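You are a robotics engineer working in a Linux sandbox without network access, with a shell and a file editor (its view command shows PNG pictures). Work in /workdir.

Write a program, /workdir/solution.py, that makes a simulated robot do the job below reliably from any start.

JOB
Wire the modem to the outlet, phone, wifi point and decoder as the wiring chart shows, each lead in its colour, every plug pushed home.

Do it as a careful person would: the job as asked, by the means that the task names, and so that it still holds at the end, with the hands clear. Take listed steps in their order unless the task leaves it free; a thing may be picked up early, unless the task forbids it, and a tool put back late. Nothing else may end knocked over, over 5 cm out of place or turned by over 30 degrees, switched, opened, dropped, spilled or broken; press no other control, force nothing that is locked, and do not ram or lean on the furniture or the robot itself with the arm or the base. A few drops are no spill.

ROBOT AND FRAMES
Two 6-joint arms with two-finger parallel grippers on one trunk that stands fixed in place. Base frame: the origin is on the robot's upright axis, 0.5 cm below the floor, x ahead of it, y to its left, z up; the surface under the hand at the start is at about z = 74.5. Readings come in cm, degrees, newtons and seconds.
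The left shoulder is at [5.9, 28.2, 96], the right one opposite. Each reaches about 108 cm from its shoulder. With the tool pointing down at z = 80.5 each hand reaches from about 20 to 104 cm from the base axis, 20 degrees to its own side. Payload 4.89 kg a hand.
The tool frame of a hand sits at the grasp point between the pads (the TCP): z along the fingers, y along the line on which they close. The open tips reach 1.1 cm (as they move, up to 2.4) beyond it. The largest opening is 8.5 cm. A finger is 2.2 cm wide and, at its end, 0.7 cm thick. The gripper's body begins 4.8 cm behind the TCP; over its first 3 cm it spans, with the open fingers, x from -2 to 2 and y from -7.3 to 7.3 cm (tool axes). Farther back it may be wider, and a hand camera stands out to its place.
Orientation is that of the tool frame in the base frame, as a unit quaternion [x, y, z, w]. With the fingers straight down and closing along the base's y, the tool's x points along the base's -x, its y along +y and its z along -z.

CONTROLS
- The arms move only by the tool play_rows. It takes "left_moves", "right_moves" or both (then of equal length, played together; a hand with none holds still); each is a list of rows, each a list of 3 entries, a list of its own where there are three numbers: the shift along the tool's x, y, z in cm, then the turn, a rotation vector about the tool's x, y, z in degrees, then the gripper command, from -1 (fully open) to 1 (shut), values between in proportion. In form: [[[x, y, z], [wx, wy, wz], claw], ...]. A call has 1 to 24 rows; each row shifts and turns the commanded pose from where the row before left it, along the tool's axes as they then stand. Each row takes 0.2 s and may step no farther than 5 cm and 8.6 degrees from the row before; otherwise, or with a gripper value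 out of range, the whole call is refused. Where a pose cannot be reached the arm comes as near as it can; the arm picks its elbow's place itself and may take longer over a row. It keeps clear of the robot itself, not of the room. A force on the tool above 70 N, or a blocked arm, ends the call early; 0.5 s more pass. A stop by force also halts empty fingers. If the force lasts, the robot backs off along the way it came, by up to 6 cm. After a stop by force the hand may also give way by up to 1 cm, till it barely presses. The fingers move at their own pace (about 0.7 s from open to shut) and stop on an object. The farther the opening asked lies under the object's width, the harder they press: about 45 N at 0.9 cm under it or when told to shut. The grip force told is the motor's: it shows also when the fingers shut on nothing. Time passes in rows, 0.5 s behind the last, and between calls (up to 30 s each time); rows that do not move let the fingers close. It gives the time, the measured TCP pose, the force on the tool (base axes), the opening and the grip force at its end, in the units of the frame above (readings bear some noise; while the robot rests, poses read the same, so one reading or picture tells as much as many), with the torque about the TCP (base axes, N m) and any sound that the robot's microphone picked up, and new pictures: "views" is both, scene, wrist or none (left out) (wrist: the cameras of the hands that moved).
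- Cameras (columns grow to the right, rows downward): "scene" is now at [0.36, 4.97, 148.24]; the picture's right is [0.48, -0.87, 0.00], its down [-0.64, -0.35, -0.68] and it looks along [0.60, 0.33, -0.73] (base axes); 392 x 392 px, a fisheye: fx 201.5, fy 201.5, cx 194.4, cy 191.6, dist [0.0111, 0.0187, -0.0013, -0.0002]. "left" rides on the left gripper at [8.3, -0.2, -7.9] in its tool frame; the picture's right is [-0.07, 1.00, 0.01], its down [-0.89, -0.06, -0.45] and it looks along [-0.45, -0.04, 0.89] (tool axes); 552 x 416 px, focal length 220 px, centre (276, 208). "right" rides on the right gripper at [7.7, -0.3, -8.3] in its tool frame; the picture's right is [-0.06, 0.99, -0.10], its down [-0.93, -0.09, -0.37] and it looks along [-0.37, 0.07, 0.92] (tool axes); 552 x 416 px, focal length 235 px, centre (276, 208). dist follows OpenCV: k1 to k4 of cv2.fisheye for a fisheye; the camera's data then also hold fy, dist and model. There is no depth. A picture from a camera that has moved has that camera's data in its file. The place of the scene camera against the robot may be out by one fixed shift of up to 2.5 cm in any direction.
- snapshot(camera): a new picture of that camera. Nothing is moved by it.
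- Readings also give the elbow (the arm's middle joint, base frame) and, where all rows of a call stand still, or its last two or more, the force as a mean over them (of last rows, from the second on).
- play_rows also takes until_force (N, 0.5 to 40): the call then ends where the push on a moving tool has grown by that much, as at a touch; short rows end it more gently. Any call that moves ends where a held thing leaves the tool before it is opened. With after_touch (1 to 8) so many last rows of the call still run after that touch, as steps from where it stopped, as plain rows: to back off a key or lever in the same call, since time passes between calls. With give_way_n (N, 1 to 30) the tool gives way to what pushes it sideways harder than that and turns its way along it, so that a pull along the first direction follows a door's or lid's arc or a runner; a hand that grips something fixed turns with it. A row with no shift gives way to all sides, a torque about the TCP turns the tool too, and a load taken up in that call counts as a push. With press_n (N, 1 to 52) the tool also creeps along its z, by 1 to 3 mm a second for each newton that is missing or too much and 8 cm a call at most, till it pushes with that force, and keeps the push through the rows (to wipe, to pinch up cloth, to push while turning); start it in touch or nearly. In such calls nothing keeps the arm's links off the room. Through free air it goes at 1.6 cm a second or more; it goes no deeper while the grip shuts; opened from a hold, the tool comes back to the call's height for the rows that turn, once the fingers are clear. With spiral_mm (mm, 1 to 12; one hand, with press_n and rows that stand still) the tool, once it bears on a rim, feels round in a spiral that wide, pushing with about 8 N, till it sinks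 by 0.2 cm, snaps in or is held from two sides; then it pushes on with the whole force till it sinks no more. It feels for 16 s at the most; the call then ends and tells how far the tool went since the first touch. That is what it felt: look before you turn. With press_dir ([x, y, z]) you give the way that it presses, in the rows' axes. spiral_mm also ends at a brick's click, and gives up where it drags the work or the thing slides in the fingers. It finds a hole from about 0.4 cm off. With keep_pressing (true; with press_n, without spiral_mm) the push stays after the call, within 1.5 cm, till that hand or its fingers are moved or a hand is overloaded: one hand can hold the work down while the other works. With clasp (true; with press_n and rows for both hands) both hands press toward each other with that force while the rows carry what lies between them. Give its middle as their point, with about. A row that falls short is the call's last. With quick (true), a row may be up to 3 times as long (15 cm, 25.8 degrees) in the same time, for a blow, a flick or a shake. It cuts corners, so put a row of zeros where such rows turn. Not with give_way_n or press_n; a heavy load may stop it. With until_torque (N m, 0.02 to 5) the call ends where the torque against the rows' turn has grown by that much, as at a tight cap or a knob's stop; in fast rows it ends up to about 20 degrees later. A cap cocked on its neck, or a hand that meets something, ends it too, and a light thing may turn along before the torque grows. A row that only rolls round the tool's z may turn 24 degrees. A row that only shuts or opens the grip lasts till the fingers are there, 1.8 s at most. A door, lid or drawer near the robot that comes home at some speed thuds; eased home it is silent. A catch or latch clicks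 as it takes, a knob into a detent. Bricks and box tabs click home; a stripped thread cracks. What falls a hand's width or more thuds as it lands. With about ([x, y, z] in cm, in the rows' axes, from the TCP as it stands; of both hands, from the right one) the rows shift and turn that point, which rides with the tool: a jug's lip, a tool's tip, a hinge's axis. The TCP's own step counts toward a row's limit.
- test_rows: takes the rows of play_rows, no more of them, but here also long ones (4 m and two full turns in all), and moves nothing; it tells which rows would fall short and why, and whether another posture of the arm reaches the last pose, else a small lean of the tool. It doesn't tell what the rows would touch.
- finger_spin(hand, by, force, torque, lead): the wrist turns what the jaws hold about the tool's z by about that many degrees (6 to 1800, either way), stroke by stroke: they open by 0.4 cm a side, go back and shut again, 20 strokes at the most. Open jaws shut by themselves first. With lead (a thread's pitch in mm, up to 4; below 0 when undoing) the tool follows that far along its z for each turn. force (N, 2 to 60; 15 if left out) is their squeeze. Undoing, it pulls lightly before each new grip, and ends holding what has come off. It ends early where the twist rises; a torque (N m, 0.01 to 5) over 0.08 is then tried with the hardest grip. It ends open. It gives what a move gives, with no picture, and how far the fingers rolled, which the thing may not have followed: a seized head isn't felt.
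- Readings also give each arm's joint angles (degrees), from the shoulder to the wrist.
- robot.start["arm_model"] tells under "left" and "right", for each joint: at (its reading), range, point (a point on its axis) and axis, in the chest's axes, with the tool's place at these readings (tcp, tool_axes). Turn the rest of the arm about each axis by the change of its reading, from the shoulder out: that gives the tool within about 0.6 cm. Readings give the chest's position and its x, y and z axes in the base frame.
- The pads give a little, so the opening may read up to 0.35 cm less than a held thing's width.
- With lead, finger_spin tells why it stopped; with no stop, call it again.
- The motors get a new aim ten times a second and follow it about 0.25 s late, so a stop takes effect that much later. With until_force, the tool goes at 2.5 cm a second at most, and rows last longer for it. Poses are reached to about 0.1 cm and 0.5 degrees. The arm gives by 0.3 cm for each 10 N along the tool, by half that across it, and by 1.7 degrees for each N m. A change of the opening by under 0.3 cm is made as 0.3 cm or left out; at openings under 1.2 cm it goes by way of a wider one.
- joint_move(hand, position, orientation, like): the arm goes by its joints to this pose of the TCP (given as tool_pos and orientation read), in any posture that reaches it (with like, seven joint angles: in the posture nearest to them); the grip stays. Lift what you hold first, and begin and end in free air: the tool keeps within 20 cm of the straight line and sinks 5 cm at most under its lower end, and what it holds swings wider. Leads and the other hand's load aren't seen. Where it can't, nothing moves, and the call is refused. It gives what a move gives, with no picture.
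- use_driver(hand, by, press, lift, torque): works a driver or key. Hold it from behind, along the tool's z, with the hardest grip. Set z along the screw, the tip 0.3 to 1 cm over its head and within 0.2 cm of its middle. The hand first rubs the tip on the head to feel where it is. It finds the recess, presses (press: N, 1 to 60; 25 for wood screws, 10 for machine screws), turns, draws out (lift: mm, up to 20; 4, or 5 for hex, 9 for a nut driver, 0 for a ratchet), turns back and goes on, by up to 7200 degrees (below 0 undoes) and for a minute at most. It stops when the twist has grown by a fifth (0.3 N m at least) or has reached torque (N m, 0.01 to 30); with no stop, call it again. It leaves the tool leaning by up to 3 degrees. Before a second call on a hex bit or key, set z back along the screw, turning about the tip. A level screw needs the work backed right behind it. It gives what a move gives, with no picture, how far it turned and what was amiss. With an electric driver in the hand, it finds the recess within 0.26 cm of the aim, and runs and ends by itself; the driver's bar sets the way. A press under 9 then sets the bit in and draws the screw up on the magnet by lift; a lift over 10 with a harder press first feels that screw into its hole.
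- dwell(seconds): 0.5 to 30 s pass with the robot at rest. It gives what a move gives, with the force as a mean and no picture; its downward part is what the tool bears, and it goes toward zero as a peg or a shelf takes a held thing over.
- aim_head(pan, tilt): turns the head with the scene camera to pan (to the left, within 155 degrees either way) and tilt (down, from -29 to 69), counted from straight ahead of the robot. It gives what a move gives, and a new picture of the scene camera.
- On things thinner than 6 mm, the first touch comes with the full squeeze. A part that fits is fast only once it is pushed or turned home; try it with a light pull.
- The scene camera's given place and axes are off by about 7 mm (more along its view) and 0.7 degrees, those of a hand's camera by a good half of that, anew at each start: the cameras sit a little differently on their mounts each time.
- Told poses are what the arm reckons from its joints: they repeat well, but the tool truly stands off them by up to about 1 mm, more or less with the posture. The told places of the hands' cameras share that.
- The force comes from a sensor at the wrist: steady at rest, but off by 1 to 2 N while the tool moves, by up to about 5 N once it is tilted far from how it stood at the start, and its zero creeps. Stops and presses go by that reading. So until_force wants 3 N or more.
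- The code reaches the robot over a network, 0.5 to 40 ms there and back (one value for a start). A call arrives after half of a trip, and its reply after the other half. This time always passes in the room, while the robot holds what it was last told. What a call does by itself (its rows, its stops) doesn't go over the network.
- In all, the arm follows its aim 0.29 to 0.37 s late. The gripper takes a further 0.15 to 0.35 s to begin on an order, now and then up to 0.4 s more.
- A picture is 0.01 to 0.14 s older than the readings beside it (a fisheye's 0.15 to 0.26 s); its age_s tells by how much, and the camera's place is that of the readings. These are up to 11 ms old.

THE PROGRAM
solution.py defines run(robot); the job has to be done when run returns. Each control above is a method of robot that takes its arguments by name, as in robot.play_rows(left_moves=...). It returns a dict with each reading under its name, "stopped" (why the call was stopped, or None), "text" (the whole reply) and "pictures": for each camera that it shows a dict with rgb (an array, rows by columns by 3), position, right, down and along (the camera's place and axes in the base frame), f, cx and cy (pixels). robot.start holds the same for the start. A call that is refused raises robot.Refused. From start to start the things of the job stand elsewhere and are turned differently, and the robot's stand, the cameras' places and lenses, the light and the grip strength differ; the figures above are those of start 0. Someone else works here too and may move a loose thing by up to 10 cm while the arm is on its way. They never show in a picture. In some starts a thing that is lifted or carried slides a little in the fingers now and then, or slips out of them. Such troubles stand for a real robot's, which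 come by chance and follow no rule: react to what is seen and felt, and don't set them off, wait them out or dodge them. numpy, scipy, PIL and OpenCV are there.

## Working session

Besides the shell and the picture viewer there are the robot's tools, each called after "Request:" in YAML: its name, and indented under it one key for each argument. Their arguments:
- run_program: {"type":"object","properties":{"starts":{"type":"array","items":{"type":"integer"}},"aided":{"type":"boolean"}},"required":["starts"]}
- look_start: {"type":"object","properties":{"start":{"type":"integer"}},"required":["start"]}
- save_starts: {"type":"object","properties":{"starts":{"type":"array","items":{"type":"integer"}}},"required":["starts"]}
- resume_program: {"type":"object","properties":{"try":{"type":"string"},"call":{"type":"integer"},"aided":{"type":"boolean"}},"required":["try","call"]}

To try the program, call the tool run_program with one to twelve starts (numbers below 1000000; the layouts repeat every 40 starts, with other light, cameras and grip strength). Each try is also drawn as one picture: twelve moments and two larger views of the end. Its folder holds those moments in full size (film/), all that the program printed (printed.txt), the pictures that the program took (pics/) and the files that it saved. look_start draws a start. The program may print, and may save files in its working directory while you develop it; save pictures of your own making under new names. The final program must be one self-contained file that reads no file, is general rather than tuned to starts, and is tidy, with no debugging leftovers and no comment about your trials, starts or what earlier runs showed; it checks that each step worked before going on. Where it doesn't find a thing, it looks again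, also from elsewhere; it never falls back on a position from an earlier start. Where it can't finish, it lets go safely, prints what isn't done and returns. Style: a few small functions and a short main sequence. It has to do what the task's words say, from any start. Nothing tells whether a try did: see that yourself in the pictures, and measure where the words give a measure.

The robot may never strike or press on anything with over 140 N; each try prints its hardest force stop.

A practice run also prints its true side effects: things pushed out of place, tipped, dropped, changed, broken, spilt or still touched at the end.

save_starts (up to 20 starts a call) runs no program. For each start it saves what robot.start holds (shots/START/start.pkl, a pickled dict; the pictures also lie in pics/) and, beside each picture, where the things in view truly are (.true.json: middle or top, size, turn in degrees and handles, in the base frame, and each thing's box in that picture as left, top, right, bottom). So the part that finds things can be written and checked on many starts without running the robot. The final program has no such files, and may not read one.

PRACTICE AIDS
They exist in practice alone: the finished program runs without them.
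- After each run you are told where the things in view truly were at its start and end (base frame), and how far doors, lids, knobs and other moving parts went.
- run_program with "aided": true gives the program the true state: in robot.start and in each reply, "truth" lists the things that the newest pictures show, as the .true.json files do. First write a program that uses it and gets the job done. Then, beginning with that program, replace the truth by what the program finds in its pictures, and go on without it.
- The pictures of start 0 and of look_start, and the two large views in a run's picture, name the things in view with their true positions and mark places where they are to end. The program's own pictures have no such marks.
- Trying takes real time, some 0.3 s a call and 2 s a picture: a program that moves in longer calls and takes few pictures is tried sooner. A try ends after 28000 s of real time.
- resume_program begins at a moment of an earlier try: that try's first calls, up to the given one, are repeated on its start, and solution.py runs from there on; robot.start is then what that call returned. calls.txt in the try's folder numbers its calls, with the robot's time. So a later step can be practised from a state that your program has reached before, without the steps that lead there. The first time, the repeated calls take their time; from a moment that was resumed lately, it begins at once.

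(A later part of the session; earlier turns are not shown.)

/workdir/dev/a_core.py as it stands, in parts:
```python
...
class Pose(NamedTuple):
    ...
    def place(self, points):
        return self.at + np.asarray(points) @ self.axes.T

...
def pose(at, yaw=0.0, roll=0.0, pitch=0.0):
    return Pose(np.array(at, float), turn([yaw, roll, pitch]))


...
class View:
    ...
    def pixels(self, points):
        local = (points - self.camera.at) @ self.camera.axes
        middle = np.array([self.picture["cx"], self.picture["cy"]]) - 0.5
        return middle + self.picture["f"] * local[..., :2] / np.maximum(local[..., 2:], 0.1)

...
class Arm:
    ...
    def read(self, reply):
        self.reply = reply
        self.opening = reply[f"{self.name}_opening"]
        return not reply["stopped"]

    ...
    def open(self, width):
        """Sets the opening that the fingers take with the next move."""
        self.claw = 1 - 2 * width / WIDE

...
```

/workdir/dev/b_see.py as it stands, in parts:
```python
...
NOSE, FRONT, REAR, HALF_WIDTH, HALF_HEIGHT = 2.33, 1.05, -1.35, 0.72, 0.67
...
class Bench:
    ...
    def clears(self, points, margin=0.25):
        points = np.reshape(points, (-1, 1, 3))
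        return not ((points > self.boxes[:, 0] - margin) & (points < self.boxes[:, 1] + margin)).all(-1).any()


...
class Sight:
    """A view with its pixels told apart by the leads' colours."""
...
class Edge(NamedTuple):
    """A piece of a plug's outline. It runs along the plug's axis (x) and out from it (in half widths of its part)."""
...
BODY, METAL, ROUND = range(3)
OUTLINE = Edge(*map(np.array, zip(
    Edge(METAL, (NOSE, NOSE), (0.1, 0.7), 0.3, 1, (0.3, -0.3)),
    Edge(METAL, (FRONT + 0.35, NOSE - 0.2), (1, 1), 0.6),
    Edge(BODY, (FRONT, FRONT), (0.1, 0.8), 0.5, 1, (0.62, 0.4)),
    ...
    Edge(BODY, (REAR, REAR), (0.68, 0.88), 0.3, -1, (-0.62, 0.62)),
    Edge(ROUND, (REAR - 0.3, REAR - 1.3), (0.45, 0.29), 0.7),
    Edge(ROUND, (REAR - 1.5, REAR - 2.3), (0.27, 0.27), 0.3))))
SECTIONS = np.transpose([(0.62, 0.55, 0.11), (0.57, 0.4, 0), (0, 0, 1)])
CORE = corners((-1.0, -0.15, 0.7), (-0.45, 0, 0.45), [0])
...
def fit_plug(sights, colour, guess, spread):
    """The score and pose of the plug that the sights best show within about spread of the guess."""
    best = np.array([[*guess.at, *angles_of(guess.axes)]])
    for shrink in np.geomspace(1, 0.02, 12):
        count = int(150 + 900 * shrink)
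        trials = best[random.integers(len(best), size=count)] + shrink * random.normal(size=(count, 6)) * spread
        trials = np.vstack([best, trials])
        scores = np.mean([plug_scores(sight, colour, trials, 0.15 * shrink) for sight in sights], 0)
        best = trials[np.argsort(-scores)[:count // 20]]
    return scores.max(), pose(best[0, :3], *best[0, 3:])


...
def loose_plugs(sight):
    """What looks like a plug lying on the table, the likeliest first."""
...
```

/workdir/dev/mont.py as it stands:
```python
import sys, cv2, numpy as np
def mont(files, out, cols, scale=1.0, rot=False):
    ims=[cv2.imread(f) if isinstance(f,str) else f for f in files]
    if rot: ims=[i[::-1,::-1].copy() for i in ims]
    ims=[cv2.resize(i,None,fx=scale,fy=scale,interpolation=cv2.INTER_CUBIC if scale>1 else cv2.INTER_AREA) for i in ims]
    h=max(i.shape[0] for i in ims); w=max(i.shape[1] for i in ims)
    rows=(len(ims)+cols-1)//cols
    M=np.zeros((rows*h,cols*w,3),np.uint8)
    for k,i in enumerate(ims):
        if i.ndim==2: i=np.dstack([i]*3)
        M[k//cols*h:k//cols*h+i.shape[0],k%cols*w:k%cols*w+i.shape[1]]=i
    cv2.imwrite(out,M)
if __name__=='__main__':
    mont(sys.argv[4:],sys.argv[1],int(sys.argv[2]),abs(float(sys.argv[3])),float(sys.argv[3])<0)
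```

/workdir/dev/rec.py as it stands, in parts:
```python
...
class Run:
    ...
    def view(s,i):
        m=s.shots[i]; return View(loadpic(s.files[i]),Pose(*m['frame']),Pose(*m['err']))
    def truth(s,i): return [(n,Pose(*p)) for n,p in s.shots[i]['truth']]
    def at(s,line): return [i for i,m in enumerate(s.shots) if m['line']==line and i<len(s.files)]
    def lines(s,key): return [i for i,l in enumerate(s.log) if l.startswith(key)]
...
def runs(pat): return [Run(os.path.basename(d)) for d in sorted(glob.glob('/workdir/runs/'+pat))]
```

```bash
cd /workdir && cat dev/c_act.py dev/z_dev.py dev/rec.py
```

```text
def overhead(arm, eye):
    """The pose with the fingers straight down that puts the arm's camera at eye."""
    return pose(np.subtract(eye, arm.camera.at))


def call_up(arms, suits):
    """The arm that suits best (the lowest value), with the other one parked."""
    arm, other = sorted(arms, key=suits)
    other.park()
    return arm


WIRING = [("DSL", "outlet"), ("PHONE", "phone"), ("LAN 1", "wifi point"), ("LAN 2", "decoder")]
SURVEY = [np.array([x, y, 29.0]) for x in (-15, -27, -40) for y in (0, 14, -14, 30, -30, 46, -46)]


def search(arms, bench, colour, count, doubted):
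    """Looks over the table, first where the lead was last seen, till it has seen that many of its plugs."""
    found, stations = [], list(SURVEY)
    hints = [plug.pose.at for plug in bench.last_seen if plug.colour == colour]
    hint = np.mean(hints, 0) if hints else np.array([-16, 0, 0])
    distances = [np.linalg.norm((eye - hint)[:2]) for eye in stations]
    for eye in (stations[i] for i in np.argsort(distances)):
        if not any(arm.reaches(overhead(arm, eye)) for arm in arms):
            continue
        arm = call_up(arms, lambda arm: (not arm.reaches(overhead(arm, eye)), np.linalg.norm(arm.hand.at - eye)))
        seen = [plug for plug in loose_plugs(Sight(arm.look_from(overhead(arm, eye)), bench))
                if bench.clears(plug.pose.at, 0.3)]
        seen = [plug._replace(score=plug.score - 0.25 * nearness(plug.pose.at, doubted, 1.5)) for plug in seen]
        log("  survey", arm.name, eye, *seen)
        bench.last_seen += [plug for plug in seen if plug.score > 0.75]
        found = [plug for plug in distinct(found + seen) if plug.colour == colour and plug.score > 0.35]
        if sum(plug.score > 0.72 for plug in found) >= count:
            break
    bench.last_seen = [plug for plug in bench.last_seen if plug.colour != colour] + found[:count]
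    return found[:count]


def nearness(point, others, radius):
    return sum(np.exp(-np.sum((point - other)[:2] ** 2) / radius ** 2) for other in others)


def close_up_eyes(plug):
    middle = np.array([min(plug.at[0] - 3, -14), plug.at[1], 20])
    return [middle + side * 4 * heading(bearing(plug.axes[:, 1])) for side in (-1, 1)]


def close_up(arm, bench, plug):
    """Two sights from either side of the plug, and the plug as they show it."""
    sights = [Sight(arm.look_from(overhead(arm, eye)), bench) for eye in close_up_eyes(plug.pose)]
    guesses = [plug.pose.then(pose([x, 0, 0], yaw)) for x, yaw in ((0, 0), (-1, 0), (1, 0), (0, 180))]
    flat = max((fit_plug(sights, plug.colour, guess, [0.6, 0.6, 0, 10, 0, 0]) for guess in guesses), key=lambda fit: fit[0])
    free = fit_plug(sights, plug.colour, flat[1], [0.3, 0.3, 0.5, 5, 0, 8])
    raised = free[1].at[2] > flat[1].at[2] and free[0] > flat[0] + 0.03
    log("  close", arm.name, Plug(*flat, plug.colour), Plug(*free, plug.colour), raised)
    return sights, Plug(*(free if raised else flat), plug.colour)


def trace_cord(sights, plug):
    """Poses along the cord, a centimetre apart, each pointing toward the plug."""
    at, yaw, path = plug.pose.place([-2.4, 0, 0]), bearing(plug.pose.axes[:, 0]), []
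    turns, ahead = span(40, 4), np.arange(0.5, 2.6, 0.25)
    while len(path) < 30:
        path.append(pose(at, yaw))
        at = np.array([*at[:2], max(0.3, 0.85 * at[2])])
        rays = at - ahead[:, None, None] * heading(yaw + turns)
        support = np.mean([sight.view.sample(sight.shares, rays + side * heading(yaw + 90))[..., plug.colour]
                           for sight in sights for side in (-0.2, 0, 0.2)], (0, 1)) - 0.002 * abs(turns)
        if support.max() < 0.15 and len(path) > 2:
            break
        yaw += turns[support.argmax()]
        at = at - heading(yaw)
    return path


def clutter_gauge(sights, plug, cord):
    """A function that tells for points how surely (0 to 1) something but this plug and cord lies there."""
    parts = [(plug.pose, (REAR - 0.2, FRONT + 0.2), HALF_WIDTH + 0.15, HALF_HEIGHT), (plug.pose, (-2.6, NOSE + 0.2), 0.7, 0.4)]
    parts += [(piece, (-0.8, 0.8), 0.5, 0.2) for piece in cord]
    images = [np.minimum(sight.shares.sum(-1), 1) for sight in sights]
    for (sight, image), (part, ends, y, z) in itertools.product(zip(sights, images), parts):
        sight.view.fill(image, part.place(sight.scale * corners(ends, (-y, y), (-z, z))), 0)
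    return lambda points: np.max([sight.view.sample(image, points) for sight, image in zip(sights, images)], 0)


def hand_shape(opening):
    """Points on the outside of the gripper and its camera, in the hand's frame."""
    heights = np.arange(-TIP, 20, 0.6)
    half_x = np.interp(heights, [-TIP, 1, 2.7, 7.8, 9, 16, 17], [1.1, 1.1, 1.5, 2.0, 3.9, 4.2, 6])
    half_y = np.interp(heights, [-TIP, 0, 2.7, 6.5, 9, 10, 16, 17],
                       [opening / 2 + 0.7, opening / 2 + 1.5, opening / 2 + 3.2, 6.5, 6.5, 4.3, 4.2, 6])
    rings = [corners((-x, 0, x), (-y, 0, y), [z]) for x, y, z in zip(half_x, half_y, heights)]
    return np.vstack(rings + [corners((-11, -8, -5), (-3, 0, 3), (7.3, 12))])


TIP = 2.35


class Grasp(NamedTuple):
    cost: float
    hand: Pose
    opening: float
    pluggable: bool


def hand_over(spot, roll, pitch, opening, height=0.0):
    """The hand's pose with its fingertips either side of spot, as low as the table lets them."""
    axes = turn([bearing(spot.axes[:, 0]), roll, pitch])
    lowest = 0.15 + abs(axes[2, :2]) @ [1.1, opening / 2 + 0.6]
    return Pose(np.array([*spot.at[:2], max(lowest, height)]) + TIP * axes[:, 2], axes)


def grasps(plug, cord):
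    """The ways to take the plug by its body, or else by its cord."""
    for along, opening, (roll, pitch) in itertools.product(
            (-0.55, -1.1), (2.8, 2.1), ((0, 15), (0, 4), (0, 30), (8, 10), (-8, 10), (16, 4), (-16, 4))):
        spot = plug.pose.then(pose([along, 0, 0]))
        cost = 0.06 * (2.8 - opening) - 0.1 * along + 0.008 * abs(roll) + 0.003 * abs(pitch - 15)
        yield Grasp(cost, hand_over(spot, roll, pitch, opening, spot.at[2] - 0.3), opening, True)
    for (index, piece), skew, flip, pitch, aside in itertools.product(
            enumerate([plug.pose, *cord[1:]]), (0, -25, 25), (0, 180), (5, 30, 50), (0, -0.4, 0.4)):
        opening = (1.9 if index else 2.8) + 0.03 * abs(skew)
        cost = 0.4 + 0.012 * index + 0.006 * abs(skew) + 0.004 * pitch + 0.1 * abs(aside) + 0.0002 * flip
        yield Grasp(cost, hand_over(piece.then(pose([0, aside, 0], skew + flip)), 0, pitch, opening), opening, False)


def choose_grasp(arm, bench, plug, cord, clutter, failed):
    """The cheapest grasp that the arm can make without meeting a device, or None."""
    options = list(grasps(plug, cord))
    prints = np.array([grasp.hand.place(corners(span(1.2, 0.4), span(1, 0.15) * (grasp.opening / 2 + 0.7), [-TIP]))
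                       for grasp in options])
    prints[..., 2] = 0.5
    costs = 4 * clutter(prints).mean(1) + [grasp.cost + 0.3 * nearness(under.mean(0), failed, 1.2)
                                           for grasp, under in zip(options, prints)]
    for index in np.argsort(costs):
        grasp = options[index]
        if arm.reaches(grasp.hand) and bench.clears(grasp.hand.place(hand_shape(grasp.opening))):
            log("  grasp", grasp.cost, costs[index], grasp.hand, grasp.opening, grasp.pluggable, len(cord))
            return grasp
    return None


def pick(arm, grasp):
    """Closes the fingers at the grasp. True if they hold one thing."""
    arm.open(grasp.opening)
    if not arm.go(grasp.hand.shifted(11 * Z)):
        return False
    if arm.go(grasp.hand.shifted(2 * Z), until_force=8):
        arm.go(grasp.hand, 0.4, until_force=8)
    if np.linalg.norm(arm.hand.at - grasp.hand.at) > 0.6:
        log("  blocked", arm)
        return False
    arm.grip(0)
    log("  gripped", arm)
    return 0.1 < arm.opening < 1.65


def let_go(arm):
    """Opens the fingers a little and takes the hand up and away from the devices."""
    arm.grip(max(arm.opening + 1.0, 2.4) if arm.claw == 1 else arm.opening)
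    arm.go(arm.hand.shifted(max(14 - arm.hand.at[2], 0) * Z), 2.0)
    if arm.hand.at[0] > -8:
        arm.go(arm.hand.shifted((-8 - arm.hand.at[0]) * X))


def carry(arm, *goals):
    """Moves what is held through the poses. False if it snags or slips out."""
    for goal in goals:
        if not arm.go(goal, until_force=10) or arm.opening < 0.1:
            log("  carry stopped", arm)
            return False
    return True


def at_socket(bench, socket, held):
    """The hand's pose at which the nose of the held plug meets the mouth of the socket."""
    return pose(bench.sockets[socket] - NOSE * bench.scale * X).then(held.inverse())


USUAL_HOLD = hand_over(pose([-0.55, 0, 0]), 0, 15, 2.8).inverse().then(pose(HALF_HEIGHT * Z))


def hold_of(arm, plug):
    """The plug's pose in the hand: the fingers have centred and squared it."""
    held = arm.hand.inverse().then(plug.pose)
    return pose(held.at * [1, 0, 1], pitch=angles_of(held.axes)[2])


def push_home(arm, mouth):
    """Pushes the held plug in from the socket's mouth, feeling for the way if need be. True once it snaps."""
    snapped = arm.push(14)
    log("  pushed", arm.hand.at - mouth.at, arm)
    if not snapped and arm.hand.at[0] - mouth.at[0] < 0.3:
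        snapped = arm.push(12, spiral_mm=8)
        log("  spiral", arm.hand.at - mouth.at, arm)
    for force in (28, 40, 52):
        if snapped or arm.opening < 1 or arm.hand.at[0] - mouth.at[0] < 0.3:
            break
        snapped = arm.push(force, 4, keep_pressing=True)
        log("  push", force, arm.hand.at - mouth.at, arm)
    arm.push(1)
    return snapped


def plug_in(arm, bench, socket, held):
    """Brings the held plug to the socket and pushes it home. If that fails, the plug is drawn back."""
    mouth = at_socket(bench, socket, held)
    if not (arm.reaches(mouth) and bench.clears(mouth.shifted(1.2 * X).place(hand_shape(1.5)), 0)):
        return False
    if not carry(arm, arm.hand.shifted(7 * Z), mouth.shifted([-6, 0, 5])):
        return False
    log("  in hand", held, truth_held(arm))
    if not carry(arm, mouth.shifted([-1.5, 0, 0.6]), mouth.shifted(-0.5 * X)):
        return False
    arm.go(mouth.shifted(X), 0.15, until_force=5)
    if push_home(arm, mouth):
        return True
    arm.go(arm.hand.shifted(-3 * X), 0.3, until_force=40)
    return False


def clear_spots(bench, plug, clutter, socket):
    """Poses to which the plug can be moved, the freest and handiest first."""
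    anchor = plug.pose.place([-14, 0, 0])
    places = corners(np.arange(-32, -10, 1.5), span(42, 1.5), [plug.pose.at[2]])
    spots = [pose(at, bearing(at - anchor)) for at in places]
    moved = np.linalg.norm(places - plug.pose.at, axis=1)
    costs = (4 * clutter(np.array([spot.place(corners(span(3.6, 0.4), span(3.6, 0.4), [0])) for spot in spots])).mean(1)
             + 0.01 * abs(moved - 8) + 0.2 * np.maximum(5 - moved, 0) + 0.004 * abs(places - bench.sockets[socket])[:, 1]
             + 0.1 * np.maximum(13 - np.linalg.norm(places - anchor, axis=1), 0))
    for end in bench.home.intersection(WIRING[plug.colour]):
        costs += 0.3 * np.maximum(np.linalg.norm(places - bench.sockets[end], axis=1) - 34, 0)
    return [spots[index] for index in np.argsort(costs)]


def shift_plug(arm, takers, plug, grasp, spots):
    """Moves the plug to a clear spot where one of the takers can get it, or tows it out by its cord."""
    hold = plug.pose.inverse().then(grasp.hand)
    if np.linalg.norm(hold.at[:2]) > 10:
        way = unit(unit((grasp.hand.at - plug.pose.at) * [1, 1, 0]) - 1.2 * X)
        goals = (grasp.hand.shifted(way * far) for far in (14, 10, 6))
    else:
        goals = (spot.then(hold) for spot in spots if abs(bearing(spot.axes[:, 0])) < 135
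                 and any(taker.reaches(spot.then(USUAL_HOLD.inverse()), 7) for taker in takers))
    goal = next(filter(arm.reaches, goals), grasp.hand)
    log("  shift to", goal)
    if carry(arm, arm.hand.shifted(4 * Z), goal.shifted(4 * Z)):
        arm.go(goal.shifted(0.3 * Z), 0.5, until_force=5)


def next_end(bench, plugs, sockets, failed):
    """The plug to take next and its socket, paired and ordered so that the cord need not cross itself."""
    if len(plugs) < 2:
        return plugs[0], sockets[0]
    left = plugs[0].pose.axes[:, 1] + plugs[1].pose.axes[:, 1]
    pairs = zip(sorted(plugs, key=lambda plug: plug.pose.at @ left), sorted(sockets, key=lambda name: bench.sockets[name][1]))
    return max(pairs, key=lambda pair: pair[0].pose.at[0] - 20 * int(nearness(pair[0].pose.at, failed, 10) / 2))


def arm_for(arms, bench, plug, socket):
    """The arm that can best take the plug and, if possible, bring it to the socket."""
    def suits(arm):
        hand = plug.pose.then(USUAL_HOLD.inverse())
        takes = arm.reaches(hand.shifted(8 * Z)) and all(arm.reaches(overhead(arm, eye)) for eye in close_up_eyes(plug.pose))
        return not (takes and arm.reaches(at_socket(bench, socket, USUAL_HOLD))), not takes, arm.stretch(hand)[0]
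    return call_up(arms, suits)


def plug_in_socket(arms, bench, colour, socket):
    """Looks at the socket. Gives the arm that looked and the plug of that colour in it, or None."""
    arm = call_up(arms, lambda arm: (not arm.reaches(at_socket(bench, socket, USUAL_HOLD)), arm.hand.at[2]))
    sight = Sight(arm.look_from(overhead(arm, bench.sockets[socket] + [-13, 0, 17])), bench)
    plug = Plug(*fit_plug([sight], colour, pose(bench.sockets[socket] - 1.4 * X), [0.5, 0.1, 0, 4, 0, 0]), colour)
    log("  socket", socket, plug)
    return arm, plug if plug.score > 0.45 else None


def wire(arms, bench, colour):
    """Plugs in both ends of a lead."""
    doubted, failed = [], []
    for _ in range(16):
        sockets = [name for name in WIRING[colour] if name not in bench.home]
        plugs = sockets and search(arms, bench, colour, len(sockets), doubted)
        if not plugs:
            return
        rough, socket = next_end(bench, plugs, sockets, failed)
        arm = arm_for(arms, bench, rough, socket)
        log("TRY", socket, arm.name, arm.reply["t"])
        sights, plug = close_up(arm, bench, rough)
        if plug.score < 0.75 - 0.15 * nearness(rough.pose.at, doubted, 1.5):
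            doubted.append(rough.pose.at)
            continue
        cord = trace_cord(sights, plug)
        clutter = clutter_gauge(sights, plug, cord)
        grasp = choose_grasp(arm, bench, plug, cord, clutter, failed)
        log_picture(sights, plug, cord, grasp)
        if grasp is None:
            failed += [plug.pose.at] * 3
            continue
        failed.append(grasp.hand.place([0, 0, -TIP]))
        if pick(arm, grasp):
            square = grasp.pluggable and abs(arm.opening - 2 * HALF_WIDTH * bench.scale) < 0.15
            if square and plug_in(arm, bench, socket, hold_of(arm, plug)):
                bench.home.add(socket)
            elif arm.opening > 0.1:
                takers = [other for other in arms if other.reaches(at_socket(bench, socket, USUAL_HOLD))]
                shift_plug(arm, takers, plug, grasp, clear_spots(bench, plug, clutter, socket))
        let_go(arm)


def measure_bench(arms):
    guess, scales, sockets = find_modem(arms), [], {}
    for arm in arms:
        arm.frame = guess.inverse()
    for arm, other in (arms, arms[::-1]):
        other.park()
        scale, found = survey_side(arm)
        scales.append(scale)
        sockets.update(found)
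    return Bench(np.mean(scales), sockets)


def run(robot):
    arms = [Arm(robot, "left", 1), Arm(robot, "right", -1)]
    bench = measure_bench(arms)
    for colour in range(len(WIRING)):
        wire(arms, bench, colour)
    for socket in sorted(bench.sockets, key=lambda name: bench.sockets[name][1]):
        plug_in_socket(arms, bench, next(c for c, ends in enumerate(WIRING) if socket in ends), socket)
    for arm in arms:
        arm.park()
    log_end(arms, bench)


# ---- development only ----
import pickle, traceback
np.set_printoptions(suppress=True,precision=2,linewidth=200)
LOG=[]; SHOTS=[]; TRUTH=[]; PICS=[]; NAMES=list(LEAD_COLOURS)
def fmt(x):
    if isinstance(x,Plug):
        t=[(np.linalg.norm(p.at-x.pose.at),p) for n,p in TRUTH if n==NAMES[x.colour]]
        e=''
        if t:
            d,p=min(t,key=lambda a:a[0]); e='(ok)' if d<.25 and p.axes[:,0]@x.pose.axes[:,0]>.995 else f'(true {fmt(p)})' if d<2 else '(FALSE)'
        return f'{NAMES[x.colour]}:{x.score:.2f}@{fmt(x.pose)}{e}'
    if isinstance(x,Pose):
        return ','.join(f'{v:.2f}' for v in x.at)+'/'+','.join(f'{v:.0f}' for v in angles_of(x.axes))
    if isinstance(x,Arm):
        return f"{fmt(x.hand)} F{x.force.round().astype(int)} op{x.opening} {x.reply.get('heard') or ''} {str(x.reply['stopped'] or '')[:90]}"
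    return f'{x:.2f}' if isinstance(x,(float,np.floating)) else str(x)
def log(*a): LOG.append(' '.join(map(fmt,a)))
def _look(self):
    r=self.robot.snapshot(camera=self.name); p=r['pictures'][self.name]
    TRUTH[:]=[(t['name'].split()[0],self.frame.then(pose(t['centre'],t['yaw']+90,0,t['tilt']-90))) for t in r.get('truth',[]) if t['name'].endswith('plug')]
    SHOTS.append(dict(arm=self.name,frame=tuple(self.frame),err=tuple(self.mount_error),hand=tuple(self.hand),opening=self.opening,truth=[(n,tuple(q)) for n,q in TRUTH],line=len(LOG),t=r.get('t')))
    return View(p,self.frame,self.mount_error)
Arm.look=_look
def truth_held(arm):
    arm.look()
    return min((arm.hand.inverse().then(p) for n,p in TRUTH),key=lambda p:np.linalg.norm(p.at),default=None)
def log_picture(sights,plug,cord,grasp):
    v=sights[0].view; g=plan_view(plug.pose.at,12,.08,.6)[::-1,::-1]
    im=v.sample(v.rgb,g)[...,::-1].copy(); px=lambda p:tuple(int(round(c)) for c in ((g[0,0]-p)/.08)[1::-1])
    for c in cord: cv2.circle(im,px(c.at),1,(255,0,255),-1)
    cv2.line(im,px(plug.pose.at),px(plug.pose.place([2.3,0,0])),(0,0,255))
    if grasp:
        for s in (-1,1): cv2.polylines(im,[np.int32([px(grasp.hand.place([x,s*(grasp.opening/2+y),-TIP])) for x,y in ((-1.1,0),(1.1,0),(1.1,.7),(-1.1,.7))])],True,(255,255,0))
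    cv2.putText(im,f'{len(PICS)} {NAMES[plug.colour]} {plug.score:.2f}',(3,14),0,.5,(255,255,255)); PICS.append(im); log('  picture',len(PICS)-1)
def log_end(arms,bench):
    global BENCH; BENCH=(bench.scale,bench.sockets)
    print('missing',set(bench.sockets)-bench.home,'tries',sum(l.startswith('TRY') for l in LOG))
_run=run; BENCH=None
def run(robot):
    try: _run(robot)
    except Exception: print(traceback.format_exc()[-700:])
    open('log.txt','w').write('\n'.join(LOG)+'\n'); pickle.dump((SHOTS,BENCH),open('shots.pkl','wb'))
    if PICS:
        P=PICS+[PICS[0]*0]*(-len(PICS)%5); cv2.imwrite('grasps.jpg',np.vstack([np.hstack(P[i:i+5]) for i in range(0,len(P),5)]))
"""recorded runs"""
import pickle,glob,sys,re,os
sys.path.insert(0,'/workdir'); sys.path.insert(0,'/workdir/dev')
src=''.join(open('/workdir/dev/'+f).read() for f in ('a_core.py','b_see.py','c_act.py','z_dev.py')); exec(src)
from cam import loadpic
from mont import mont
class Run:
    def __init__(s,name):
        s.dir=d='/workdir/runs/'+name; s.name=name
        s.shots,b=pickle.load(open(d+'/shots.pkl','rb')); s.bench=Bench(*b) if b else None
        s.files=sorted([f for f in glob.glob(d+'/pics/*.png') if not os.path.basename(f).startswith('000')],key=lambda f:int(os.path.basename(f).split('_')[0]))
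        s.log=open(d+'/log.txt').read().split('\n')
    def view(s,i):
        m=s.shots[i]; return View(loadpic(s.files[i]),Pose(*m['frame']),Pose(*m['err']))
    def truth(s,i): return [(n,Pose(*p)) for n,p in s.shots[i]['truth']]
    def at(s,line): return [i for i,m in enumerate(s.shots) if m['line']==line and i<len(s.files)]
    def lines(s,key): return [i for i,l in enumerate(s.log) if l.startswith(key)]
def parse(t):
    m=re.search(r'(\w+):([\d.-]+)@([^/]+)/([-\d,]+)',t); return Plug(float(m[2]),pose(eval(m[3]),*eval(m[4])),NAMES.index(m[1]))
def runs(pat): return [Run(os.path.basename(d)) for d in sorted(glob.glob('/workdir/runs/'+pat))]
```

```bash
cd /workdir && ls runs/010_start1 && cut -c1-220 runs/010_start7/log.txt | sed -n 1,60p; cat dev/t13.py dev/t12.py dev/off.py dev/cam.py dev/mont.py
```

```text
calls.txt
film
film.png
grasps.jpg
log.txt
pics
printed.txt
shots.pkl
solution.py
modem 0.79 [ 79.04 -23.68  77.2 ] -16.00
calibrate left 28 0.06 0.22 [ 0.06  0.26 -0.22 -1.62  0.11  0.14 -0.48 -0.31 -0.25 -0.03  0.  ]
outlet 0.84 0.98 [-0.12 35.5   3.44] 3.44
phone 0.84 0.83 [-0.06 21.5   3.47] 3.44
calibrate right 28 0.06 0.37 [ 0.06  0.26 -0.21 -1.55 -0.35 -0.07 -0.06  0.33 -0.12  0.06 -0.01]
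decoder 0.76 0.83 [ -0.   -21.5    3.44] 3.44
wifi point 0.84 0.98 [ -0.06 -36.51   3.41] 3.44
  survey right [-15.   0.  29.] yellow:1.33@-16.84,6.92,0.67/-111,0,-0(ok) yellow:1.31@-12.23,3.42,0.67/-105,0,-0(ok) blue:1.19@-14.73,-3.75,0.67/65,0,-0(ok) grey:1.14@-9.93,-10.68,0.67/99,0,-0(ok) green:1.12@-23.78,5.84
TRY DSL right 66.60
  close right grey:1.09@-10.02,-10.56,0.67/99,0,-0(ok) grey:1.10@-9.99,-10.58,0.58/98,0,-3(ok) False
  grasp 0.06 0.06 -9.83,-11.71,2.70/99,-0,15 2.80 True 23
  picture 0
  gripped -9.84,-11.72,2.76/99,-0,15 F[0 0 0] op1.44  
  in hand 0.60,-0.00,-2.32/-0,0,-15 0.65,-0.00,-2.31/0,0,-15
  pushed [0.68 0.   0.03] -2.82,6.00,5.56/-0,-0,14 F[-9 -1  2] op1.44  
  push 28 [1.14 0.02 0.03] -2.36,6.01,5.56/-0,-1,14 F[-16  -5   6] op1.44 snap 
  survey right [-15. -14.  29.] yellow:1.31@-16.84,6.92,0.67/-111,0,-0(ok) yellow:1.30@-12.20,3.50,0.67/-106,0,-0(ok) blue:1.13@-17.99,-2.23,0.67/75,0,-0(ok) blue:1.09@-22.89,-1.14,0.67/93,0,-0(ok) green:0.85@-23.66,5.86
  survey right [-15.   0.  29.] yellow:1.34@-12.25,3.45,0.67/-105,0,-0(ok) yellow:1.34@-16.88,6.92,0.67/-110,0,-0(ok) grey:1.21@-13.42,10.78,0.67/101,0,-0(ok) blue:1.21@-17.99,-2.23,0.67/75,0,-0(ok) green:1.13@-23.81,5.8
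TRY outlet right 116.80
  close right grey:1.16@-13.46,10.81,0.67/101,0,-0(ok) grey:1.17@-13.45,10.81,0.56/101,0,-2(ok) False
  grasp 0.15 0.16 -13.14,9.13,2.70/101,0,15 2.10 True 22
  picture 1
  gripped -13.11,9.18,2.73/101,-0,15 F[-1  0  1] op1.44  
  shift to -12.42,31.29,2.70/93,0,15
  survey right [-15.  14.  29.] yellow:1.23@-16.83,6.93,0.67/-110,0,-0(ok) grey:1.15@-12.39,32.93,0.67/93,0,-0(ok) yellow:1.14@-12.21,3.44,0.67/-105,0,-0(ok) blue:1.03@-21.55,6.01,0.67/90,0,-0(ok) green:0.82@-24.52,7.87,
TRY outlet left 38.60
  close left grey:1.06@-12.38,32.92,0.67/93,0,-0(ok) grey:1.07@-12.36,32.91,0.53/92,0,-3(ok) False
  grasp 0.06 0.06 -12.33,31.77,2.70/93,0,15 2.80 True 30
  picture 2
  gripped -12.31,31.77,2.71/93,-0,15 F[ 0 -1  1] op1.44  
  in hand 0.58,0.00,-2.27/-0,0,-15 0.57,0.02,-2.20/1,0,-15
  pushed [ 0.81 -0.01 -0.03] -2.79,35.49,5.45/-0,-0,15 F[-10   0   2] op1.44  
  push 28 [ 1.28 -0.01 -0.01] -2.33,35.49,5.47/-0,-0,15 F[-20  -1   3] op1.44 snap 
  survey right [-27.   0.  29.] yellow:1.23@-16.80,6.91,0.67/-108,0,-0(ok) yellow:1.18@-12.25,3.44,0.67/-106,0,-0(ok) green:1.17@-24.54,7.78,0.67/-118,0,-0(ok) green:1.13@-29.22,8.07,0.67/-108,0,-0(ok) blue:1.10@-23.00,6
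TRY phone right 208.50
  close right green:1.04@-24.52,7.80,0.67/-118,0,-0(ok) green:1.05@-24.51,7.83,0.53/-118,0,-3(ok) False
  grasp 0.43 0.44 -22.82,10.98,2.59/-118,0,5 1.90 False 30
  picture 3
  gripped -22.83,10.93,2.60/-118,0,5 F[0 0 0] op0.4  
  shift to -28.49,4.49,2.59/-124,0,5
  survey right [-27.  14.  29.] yellow:1.19@-16.81,6.90,0.67/-109,0,-0(ok) yellow:1.15@-12.24,3.47,0.67/-107,0,-0(ok) blue:1.05@-22.92,6.64,0.67/82,0,-0(ok) green:1.04@-32.06,4.09,0.67/-108,0,-0(ok) green:0.87@-30.50,1.5
TRY phone right 243.60
  close right green:1.02@-30.55,1.48,0.67/-124,0,-0(ok) green:1.03@-30.52,1.52,0.55/-124,0,-4(ok) False
  grasp 0.15 0.31 -29.59,2.89,2.70/-124,0,15 2.10 True 26
  picture 4
  gripped -29.63,2.87,3.24/-124,-0,15 F[-1 -1  0] op1.44  
  in hand 0.95,0.00,-2.92/-0,0,-15 0.96,0.05,-2.91/-0,0,-15
  pushed [ 0.76  0.01 -0.02] -3.30,21.51,6.02/0,-0,15 F[-9 -2  2] op1.44  
  push 28 [ 1.3   0.02 -0.  ] -2.76,21.52,6.04/0,-0,14 F[-18  -3   3] op1.44 snap 
  survey right [-27.   0.  29.] yellow:1.24@-16.79,6.91,0.67/-109,0,-0(ok) yellow:1.18@-12.23,3.45,0.67/-106,0,-0(ok) green:1.13@-28.50,9.58,0.67/-99,0,-0(ok) blue:1.04@-22.94,6.56,0.67/83,0,-0(ok)
TRY PHONE right 295.00
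  close right green:0.99@-28.54,9.62,0.67/-99,0,-0(ok) green:1.00@-28.52,9.64,0.57/-99,0,-3(ok) False
  grasp 0.06 0.06 -28.35,10.76,2.70/-99,0,15 2.80 True 30
  picture 5
  gripped -28.38,10.72,2.73/-99,0,15 F[ 0 -1  0] op1.44  
  in hand 0.55,0.00,-2.28/-0,0,-15 0.57,-0.01,-2.27/-1,0,-15
  pushed [0.82 0.   0.03] -2.61,2.00,5.53/0,-0,14 F[-11  -1   4] op1.44  
  push 28 [1.19 0.02 0.04] -2.25,2.01,5.54/0,-0,14 F[-25  -3   5] op1.44 snap 
  survey right [-15.   0.  29.] yellow:1.14@-16.92,6.78,0.67/-111,0,-0(ok) blue:1.07@-22.91,6.57,0.67/81,0,-0(ok) yellow:1.05@-12.30,3.28,0.67/-106,0,-0(ok) green:0.51@-15.30,5.93,0.67/161,0,-0(FALSE) grey:0.47@-0.61,6.7
  survey right [-27.   0.  29.] yellow:1.10@-12.27,3.34,0.67/-107,0,-0(ok) yellow:1.10@-16.85,6.81,0.67/-109,0,-0(ok) blue:1.08@-22.95,6.58,0.67/83,0,-0(ok) green:0.50@-15.29,6.11,0.67/163,0,-0(FALSE) green:0.46@-7.56,21
from rec import *
import time
R=[]
for r in runs('010_*'):
    print(r.name,len(r.shots),len(r.files))
    for l in r.lines('  close'):
        I=r.at(l)
        if len(I)<2: continue
        p=parse(r.log[l]); S=[Sight(r.view(i),r.bench) for i in I]
        T=[q for n,q in r.truth(I[1]) if n==NAMES[p.colour] and np.linalg.norm(q.at-p.pose.at)<4]
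        t=time.time()
        flat=fit_plug(S,p.colour,p.pose,[.3,.3,0,8,0,0]); side=fit_plug(S,p.colour,p.pose.then(pose([0,0,0.05],0,90)),[.3,.3,0,8,0,0]) if 0 else (0,)
        free=fit_plug(S,p.colour,flat[1],[.3,.3,.7,5,30,10]); t=time.time()-t
        if not T: print('none',flat[0].round(2),free[0].round(2)); continue
        q=min(T,key=lambda q:np.linalg.norm(q.at-free[1].at)); e=np.r_[flat[0],free[0]-flat[0],free[1].at-q.at,angles_of(free[1].axes)[1],angles_of(free[1].axes)[2]-angles_of(q.axes)[2]]; R.append(e)
        if e[1]>.06 or abs(e[5])>12: print(l,NAMES[p.colour],e,q.at[2].round(1))
print(np.percentile(R,[10,25,50,75,90],axis=0),t)
from off import *
import time
exec(open('b_see.py').read())
TP=[];FP=[];N=list(LEAD_COLOURS);out=[]
for s in S6:
  for h in ('left','right'):
    V,T,k=get(s,h)
    B=Bench(k,{'outlet':35.5*Y,'phone':21.5*Y,'decoder':-21.5*Y,'wifi point':-36.5*Y})
    for i,v in enumerate(V[8:10]):
        S=Sight(v,B)
        t=time.time(); F=loose_plugs(S); t=time.time()-t; used=set()
        for n,p in T:
            m=[j for j,(sc,q,c) in enumerate(F) if N[c]==n and np.linalg.norm((q.at-p.at)[:2])<.8 and q.axes[:,0]@p.axes[:,0]>.95]
            used|=set(m); px=v.pixels(p.place([[-3,0,0],[2.5,0,0]]))
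            if (px<[8,8]).any() or (px>[544,408]).any() or abs(p.at-v.camera.at)[:2].max()>22: continue
            sc=F[m[0]][0] if m else 0; TP.append(sc)
            if sc<.7: out.append(f'weak {s} {h[0]} {i} {n} {sc:.2f} {p.at[:2].round()}')
        for j,(sc,q,c) in enumerate(F):
            if j not in used:
                FP.append(sc)
                if sc>.6: out.append(f'false {s} {h[0]} {i} {N[c]} {sc:.2f} {q.at[:2].round()} {min(np.linalg.norm(q.at-p.at) for n,p in T):.1f}')
print('; '.join(sorted(out)[:50]))
print(np.percentile(TP,[2,5,25,50]),np.percentile(FP,[50,90,98]),len(TP),len(FP),t)
"""offline access to the 006 data in the bench frame"""
import pickle, numpy as np, cv2, os
from data import loadD,S6
import a_core as C
from a_core import *
C.log=lambda *a:None
class FA: pass
def build():
    E=pickle.load(open('E6.pkl','rb')); out={}
    for s in S6:
        D=loadD(f'../runs/006_start{s}')
        for h in ('left','right'):
            c,yaw=E[(s,h,'M')]
            a=FA(); a.name=h; a.frame=pose(np.array(c)-3.44*Z,yaw if abs(yaw)>0.6 else np.degrees(yaw)).inverse(); a.mount_error=pose([0,0,0])
            for p in D[h]:
                for k in ('position','right','down','along'): p[k]=np.array(p[k],float)
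            k=calibrate(a,[View(p,a.frame,a.mount_error) for p in D[h][:8]])
            print(s,h,yaw,k)
            out[s,h]=(tuple(a.frame),tuple(a.mount_error),k)
    pickle.dump(out,open('F6.pkl','wb'))
def get(s,h,D=None):
    D=D or loadD(f'../runs/006_start{s}')
    f,m,k=pickle.load(open('F6.pkl','rb'))[s,h]; f=Pose(*f); m=Pose(*m)
    for p in D[h]:
        for q in ('position','right','down','along'): p[q]=np.array(p[q],float)
    tp=lambda t:(t['name'].split()[0],f.then(pose(t['centre'],t['yaw']+90,0,t['tilt']-90)))
    V=[View(p,f,m) for p in D[h]]
    for v in V: v.plug=tp(v.picture['plug']) if 'plug' in v.picture else None
    return V,[tp(t) for t in D['truth'] if 'plug' in t['name']],k
if __name__=='__main__': build()
import numpy as np, cv2, pickle, json
def project(pic, P):
    d=np.asarray(P,float)-np.asarray(pic['position'])
    x=d@np.asarray(pic['right']); y=d@np.asarray(pic['down']); z=d@np.asarray(pic['along'])
    if pic.get('model')=='fisheye':
        r=np.hypot(x,y)+1e-12; th=np.arctan2(r,z); k=pic['dist']
        td=th*(1+k[0]*th**2+k[1]*th**4+k[2]*th**6+k[3]*th**8)
        return np.stack([pic['cx']+pic['f']*td*x/r,pic['cy']+pic['fy']*td*y/r],-1)
    z=np.where(z>1e-3,z,1e-3)
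    return np.stack([pic['cx']+pic['f']*x/z,pic['cy']+pic['f']*y/z],-1)
def warp(pic,o,u,v,w,h):
    a,b=np.meshgrid(np.arange(w),np.arange(h))
    P=np.asarray(o)+a[...,None]*np.asarray(u)+b[...,None]*np.asarray(v)
    m=project(pic,P).astype(np.float32)
    return cv2.remap(pic['rgb'],m[...,0],m[...,1],cv2.INTER_CUBIC)
def load(s): return pickle.load(open(f'/workdir/shots/{s}/start.pkl','rb'))
def truth(s):
    out={}
    for c in ('scene','left','right'):
        for t in json.load(open(f'/workdir/shots/{s}/pics/000_{c}.true.json'))['things']:
            out[(t['name'],tuple(t.get('centre',t.get('top',[]))))]=t
    return list(out.values())
def loadpic(path):
    p=json.load(open(path[:-4]+'.json'))
    for k in ('position','right','down','along','dist'):
        if k in p: p[k]=np.array(p[k],float)
    p['rgb']=cv2.imread(path)[...,::-1].copy()
    return p
import sys, cv2, numpy as np
def mont(files, out, cols, scale=1.0, rot=False):
    ims=[cv2.imread(f) if isinstance(f,str) else f for f in files]
    if rot: ims=[i[::-1,::-1].copy() for i in ims]
    ims=[cv2.resize(i,None,fx=scale,fy=scale,interpolation=cv2.INTER_CUBIC if scale>1 else cv2.INTER_AREA) for i in ims]
    h=max(i.shape[0] for i in ims); w=max(i.shape[1] for i in ims)
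    rows=(len(ims)+cols-1)//cols
    M=np.zeros((rows*h,cols*w,3),np.uint8)
    for k,i in enumerate(ims):
        if i.ndim==2: i=np.dstack([i]*3)
        M[k//cols*h:k//cols*h+i.shape[0],k%cols*w:k%cols*w+i.shape[1]]=i
    cv2.imwrite(out,M)
if __name__=='__main__':
    mont(sys.argv[4:],sys.argv[1],int(sys.argv[2]),abs(float(sys.argv[3])),float(sys.argv[3])<0)
```

```bash
cd /workdir && ls runs/010_start7/film runs/010_start7/*.png runs/*.png 2>/dev/null | head -30; ls shots | head -50 | tr '\n' ' '
```

```text
runs/010_start7/film.png

runs/010_start7/film:
00_0s.png
01_25s.png
02_59s.png
03_88s.png
04_117s.png
05_156s.png
06_208s.png
07_262s.png
08_325s.png
09_405s.png
10_533s.png
11_640s.png
0 1 10 11 12 13 14 15 16 17 18 19 2 20 21 22 23 24 25 26 27 28 29 3 30 31 32 33 34 35 36 37 38 39 4 5 6 7 8 9 
```

View /workdir/runs/010_start7/film.png

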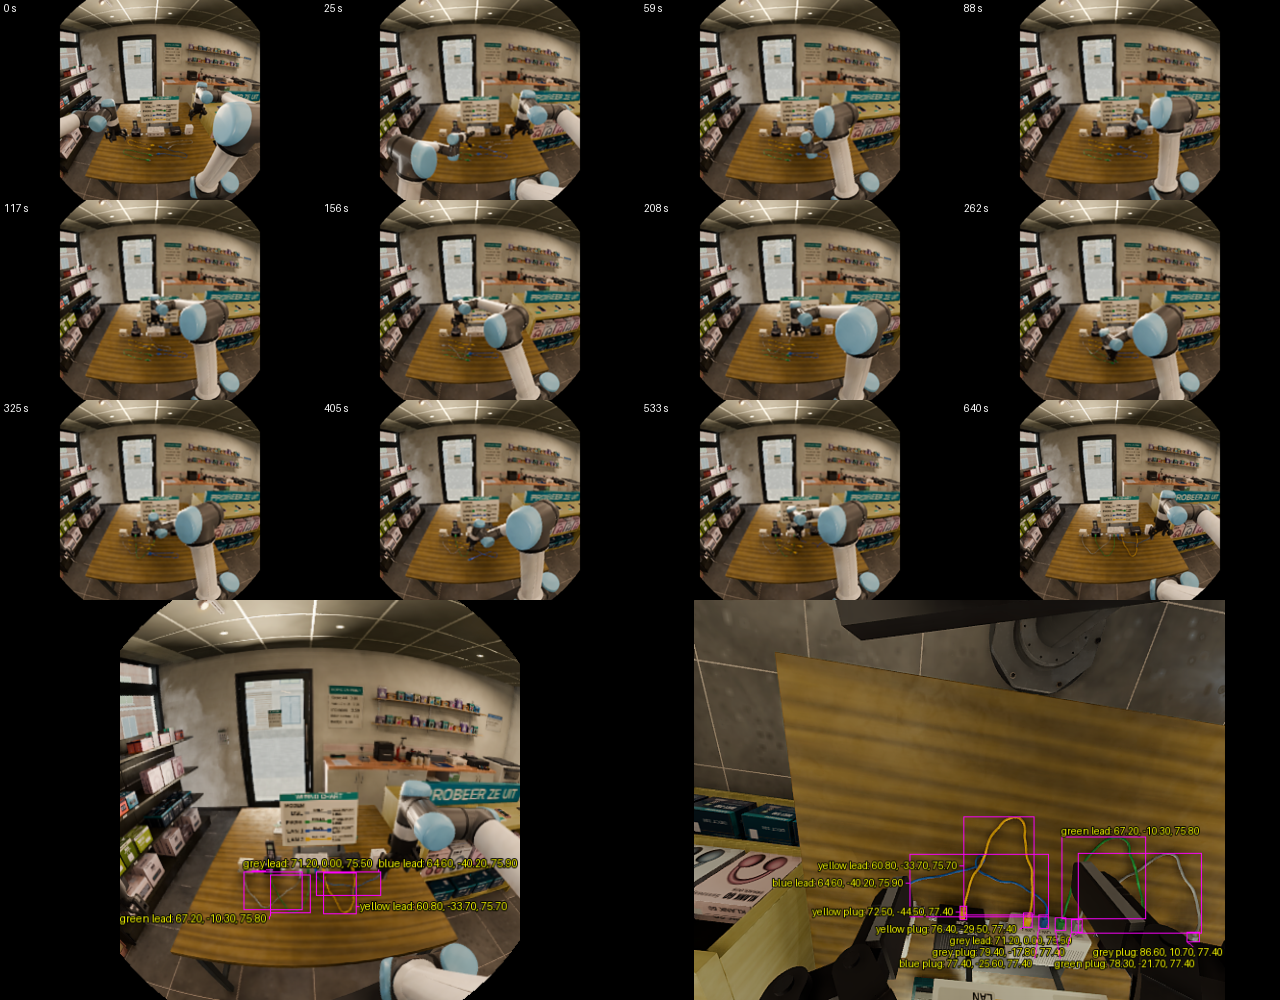

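```bash
cd /workdir && grep -v survey runs/010_start1/log.txt | cut -c1-170 | sed -n 8,75p
```

```text
TRY DSL right 66.20
  close right grey:0.85@-3.54,-16.82,0.67/64,0,-0(ok) grey:0.87@-3.50,-16.82,0.60/61,0,-6(true -3.53,-16.78,0.69/63,0,-0) False
  grasp 0.14 0.14 -4.30,-18.36,2.74/64,0,30 2.10 True 22
  picture 0
  gripped -4.23,-18.39,2.73/64,-0,30 F[0 0 1] op1.43  
  in hand 0.46,0.00,-2.64/-0,0,-30 0.48,-0.01,-2.57/0,0,-30
  pushed [ 0.59 -0.02  0.  ] -3.46,5.96,5.49/0,0,30 F[-7 -4  1] op1.43  
  push 28 [1.03 0.01 0.05] -3.01,5.99,5.54/-0,-0,29 F[-19  -7   2] op1.43  
  push 40 [1.31 0.02 0.05] -2.74,6.00,5.54/-0,-0,28 F[-40 -10   4] op1.43 snap 
TRY outlet left 74.90
  close left grey:0.70@-2.18,1.65,0.67/26,0,-0(true -2.22,1.69,0.78/-6,0,-0) grey:0.71@-2.25,1.63,0.77/26,0,-2(true -2.22,1.69,0.78/-6,0,-0) False
TRY outlet left 235.10
  close left grey:0.30@-22.75,-2.22,0.67/-6,0,-0(FALSE) grey:0.33@-22.11,-2.22,1.26/-5,0,8(FALSE) True
TRY outlet left 325.90
  close left grey:0.57@-2.17,1.64,0.67/26,0,-0(true -2.22,1.69,0.78/-6,0,-0) grey:0.57@-2.22,1.63,0.73/26,0,-3(true -2.22,1.69,0.78/-6,0,-0) False
TRY outlet left 431.10
  close left grey:0.31@-22.26,-2.23,0.67/-6,0,-0(FALSE) grey:0.31@-22.30,-2.24,0.71/-4,0,-11(FALSE) False
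TRY outlet left 528.90
  close left grey:0.25@-22.30,-2.94,0.67/-154,0,-0(FALSE) grey:0.26@-22.62,-2.89,1.08/-158,0,12(FALSE) False
TRY outlet left 628.70
  close left grey:0.21@3.26,10.00,0.67/14,0,-0(FALSE) grey:0.28@2.53,10.33,2.22/12,0,-8(FALSE) True
TRY outlet left 722.90
  close left grey:0.60@-2.15,1.67,0.67/27,0,-0(true -2.22,1.69,0.78/-6,0,-0) grey:0.62@-2.27,1.65,0.82/26,0,-1(true -2.22,1.69,0.78/-6,0,-0) False
  grasp 0.06 0.06 -3.19,1.14,2.70/27,0,15 2.80 True 9
  picture 1
  gripped -3.16,1.17,2.74/27,0,15 F[ 0 -1  0] op1.33  
  in hand 0.54,-0.00,-2.29/-0,0,-15 0.46,-0.02,-2.16/-140,-10,11
  pushed [ 0.19  0.02 -0.01] -3.39,35.55,5.54/-0,-0,15 F[-13   1   2] op1.33  
  spiral [ 0.21 -0.14 -0.32] -3.37,35.39,5.23/-0,-0,15 F[-10  -2   3] op1.33  
  shift to -22.40,8.01,2.70/121,0,15
TRY outlet left 826.20
  close left grey:0.59@-22.21,10.55,0.67/165,0,-0(true -22.31,10.37,1.58/-128,0,-29) grey:0.77@-22.17,10.35,1.62/157,0,-29(true -22.31,10.37,1.58/-128,0,-29) True
  grasp 0.57 0.68 -22.05,10.19,2.59/129,0,5 3.55 False 16
  picture 2
  gripped -22.08,10.20,2.60/129,-0,5 F[0 0 3] op1.27  
  shift to -27.18,24.96,2.38/105,13,31
TRY outlet left 865.50
  close left grey:0.70@-18.39,17.20,0.67/107,0,-0(true -18.61,17.18,1.28/115,0,-17) grey:0.81@-18.47,17.20,0.98/98,0,-23(true -18.61,17.18,1.28/115,0,-17) True
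  grasp 0.06 0.22 -18.32,16.09,3.17/98,-0,15 2.80 True 10
  picture 3
  gripped -18.29,16.10,3.16/98,0,15 F[ 0 -1  1] op1.95  
TRY outlet left 891.10
  close left grey:0.71@-18.25,17.27,0.67/106,0,-0(true -18.50,17.26,1.28/115,0,-17) grey:0.80@-18.34,17.27,0.92/97,0,-23(true -18.50,17.26,1.28/115,0,-17) True
  grasp 0.06 0.51 -18.20,16.17,3.11/97,0,15 2.80 True 10
  picture 4
  gripped -18.23,16.18,3.09/97,0,15 F[ 0 -1  1] op1.95  
TRY outlet left 916.20
  close left grey:0.78@-18.14,17.28,0.67/106,0,-0(true -18.40,17.24,1.28/112,0,-15) grey:0.86@-18.22,17.25,0.96/98,0,-18(true -18.40,17.24,1.28/112,0,-15) True
  grasp 0.43 0.70 -17.59,13.83,2.59/106,0,5 1.90 False 10
  picture 5
  gripped -17.54,13.79,2.89/106,-0,5 F[0 0 1] op0.31  
  shift to -23.08,23.46,1.42/117,-3,23
TRY outlet left 952.00
  close left grey:0.75@-21.15,21.82,0.67/127,0,-0(true -21.46,21.82,1.68/133,0,-14) grey:0.88@-21.48,21.74,1.74/121,0,-16(true -21.46,21.82,1.68/133,0,-14) True
  grasp 0.06 0.06 -20.90,20.77,3.86/121,-0,15 2.80 True 25
  picture 6
  gripped -20.88,20.83,3.88/121,0,15 F[-1 -1  0] op1.95  
TRY outlet left 979.30
  close left grey:0.73@-21.18,21.88,0.67/127,0,-0(true -21.46,21.82,1.68/133,0,-14) grey:0.87@-21.46,21.77,1.61/121,0,-17(true -21.46,21.82,1.68/133,0,-14) True
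  grasp 0.06 0.35 -20.89,20.80,3.75/121,0,15 2.80 True 25
  picture 7
  gripped -20.85,20.78,3.79/121,-0,15 F[0 0 1] op1.95  
TRY outlet left 1004.60
  close left grey:0.72@-21.15,21.79,0.67/127,0,-0(true -21.48,21.72,1.68/133,0,-14) grey:0.83@-21.36,21.70,1.61/120,0,-19(true -21.48,21.72,1.68/133,0,-14) True
  grasp 0.11 0.57 -20.55,20.26,3.93/120,0,15 2.80 True 13
  picture 8
  gripped -20.55,20.20,3.88/119,-0,15 F[ 0 -1  1] op1.95  
TRY outlet left 1030.80
```

```bash
cd /workdir/dev && cp b_see.py b_see_old.txt && python3 - <<'E'
s=open('b_see.py').read()
s=s.replace('''    Edge(METAL, (NOSE, NOSE), (0.1, 0.7), 0.3, 1, (0.3, -0.3)),
    Edge(METAL, (FRONT + 0.35, NOSE - 0.2), (1, 1), 0.6),''','''    Edge(METAL, (NOSE - 0.1, NOSE - 0.1), (0.1, 0.7), 0.3, 1, (0.3, -0.3)),
    Edge(METAL, (FRONT + 0.35, NOSE - 0.3), (1, 1), 0.6),''')
s=s.replace('(0.45, 0.29), 0.7)','(0.41, 0.25), 0.7)').replace('(0.27, 0.27), 0.3)','(0.23, 0.23), 0.3)')
s=s.replace('[(0.62, 0.55, 0.11), (0.57, 0.4, 0), (0, 0, 1)]','[(0.58, 0.51, 0.11), (0.55, 0.28, 0), (0, 0, 1)]')
s=s.replace('''        trials = np.vstack([best, trials])
''','''        trials = np.vstack([best, trials])
        trials[:, 4:] = np.clip(trials[:, 4:], -50, 50)
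''')
open('b_see.py','w').write(s)
E
cat > t15.py <<'E'
"""survey detection statistics on recorded runs: python3 t15.py pattern stride [patch]"""
from rec import *
from multiprocessing import Pool
cv2.setNumThreads(1)
if len(sys.argv)>3: exec(open(sys.argv[3]).read())
def job(a):
    name,i=a; r=Run(name); v=r.view(i); T=r.truth(i); F=[p for p in loose_plugs(Sight(v,r.bench)) if r.bench.clears(p.pose.at,.3)]
    used=set(); TP=[];FP=[]
    for n,p in T:
        flat=v.camera.at+(p.at-v.camera.at)*(v.camera.at[2]-.67)/(v.camera.at[2]-p.at[2])
        m=[j for j,(sc,q,c) in enumerate(F) if NAMES[c]==n and np.linalg.norm((q.at-flat)[:2])<1.2]
        used|=set(m); px=v.pixels(p.place([[-3,0,0],[2.5,0,0]]))
        if p.at[2]>3 or (px<[8,8]).any() or (px>[544,235]).any() or abs(p.at-v.camera.at)[:2].max()>21: continue
        TP.append((F[m[0]].score if m else 0,name,i,n,p.at))
    FP=[(p.score,name,i,NAMES[p.colour],p.pose.at) for j,p in enumerate(F) if j not in used]
    return TP,FP
J=[(r.name,i) for r in runs(sys.argv[1]) for l in r.lines('  survey')[:30] for i in r.at(l)[-1:]][::int(sys.argv[2])]
R=Pool(2).map(job,J); TP=sum((r[0] for r in R),[]); FP=sum((r[1] for r in R),[])
for n in NAMES:
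    t=[x[0] for x in TP if x[3]==n]; f=np.array([x[0] for x in FP if x[3]==n])
    print(n,len(t),np.percentile(t,[2,5,10,25,50]),'false',[(f>k).sum().item() for k in (.5,.6,.7,.8)],len(J))
pickle.dump((TP,FP),open('/tmp/tpfp.pkl','wb'))
E
time OMP_NUM_THREADS=1 python3 t15.py '010_*' 1
```

```text
grey 19 [0.67 0.7  0.81 0.91 1.  ] false [55, 15, 6, 0] 91
green 61 [0.   0.   0.58 0.73 0.94] false [2, 0, 0, 0] 91
blue 79 [0.   0.   0.   1.03 1.14] false [6, 2, 0, 0] 91
yellow 82 [0.69 0.74 0.81 0.91 1.04] false [6, 0, 0, 0] 91
real	1m9.680s
user	2m5.715s
sys	0m1.390s
```

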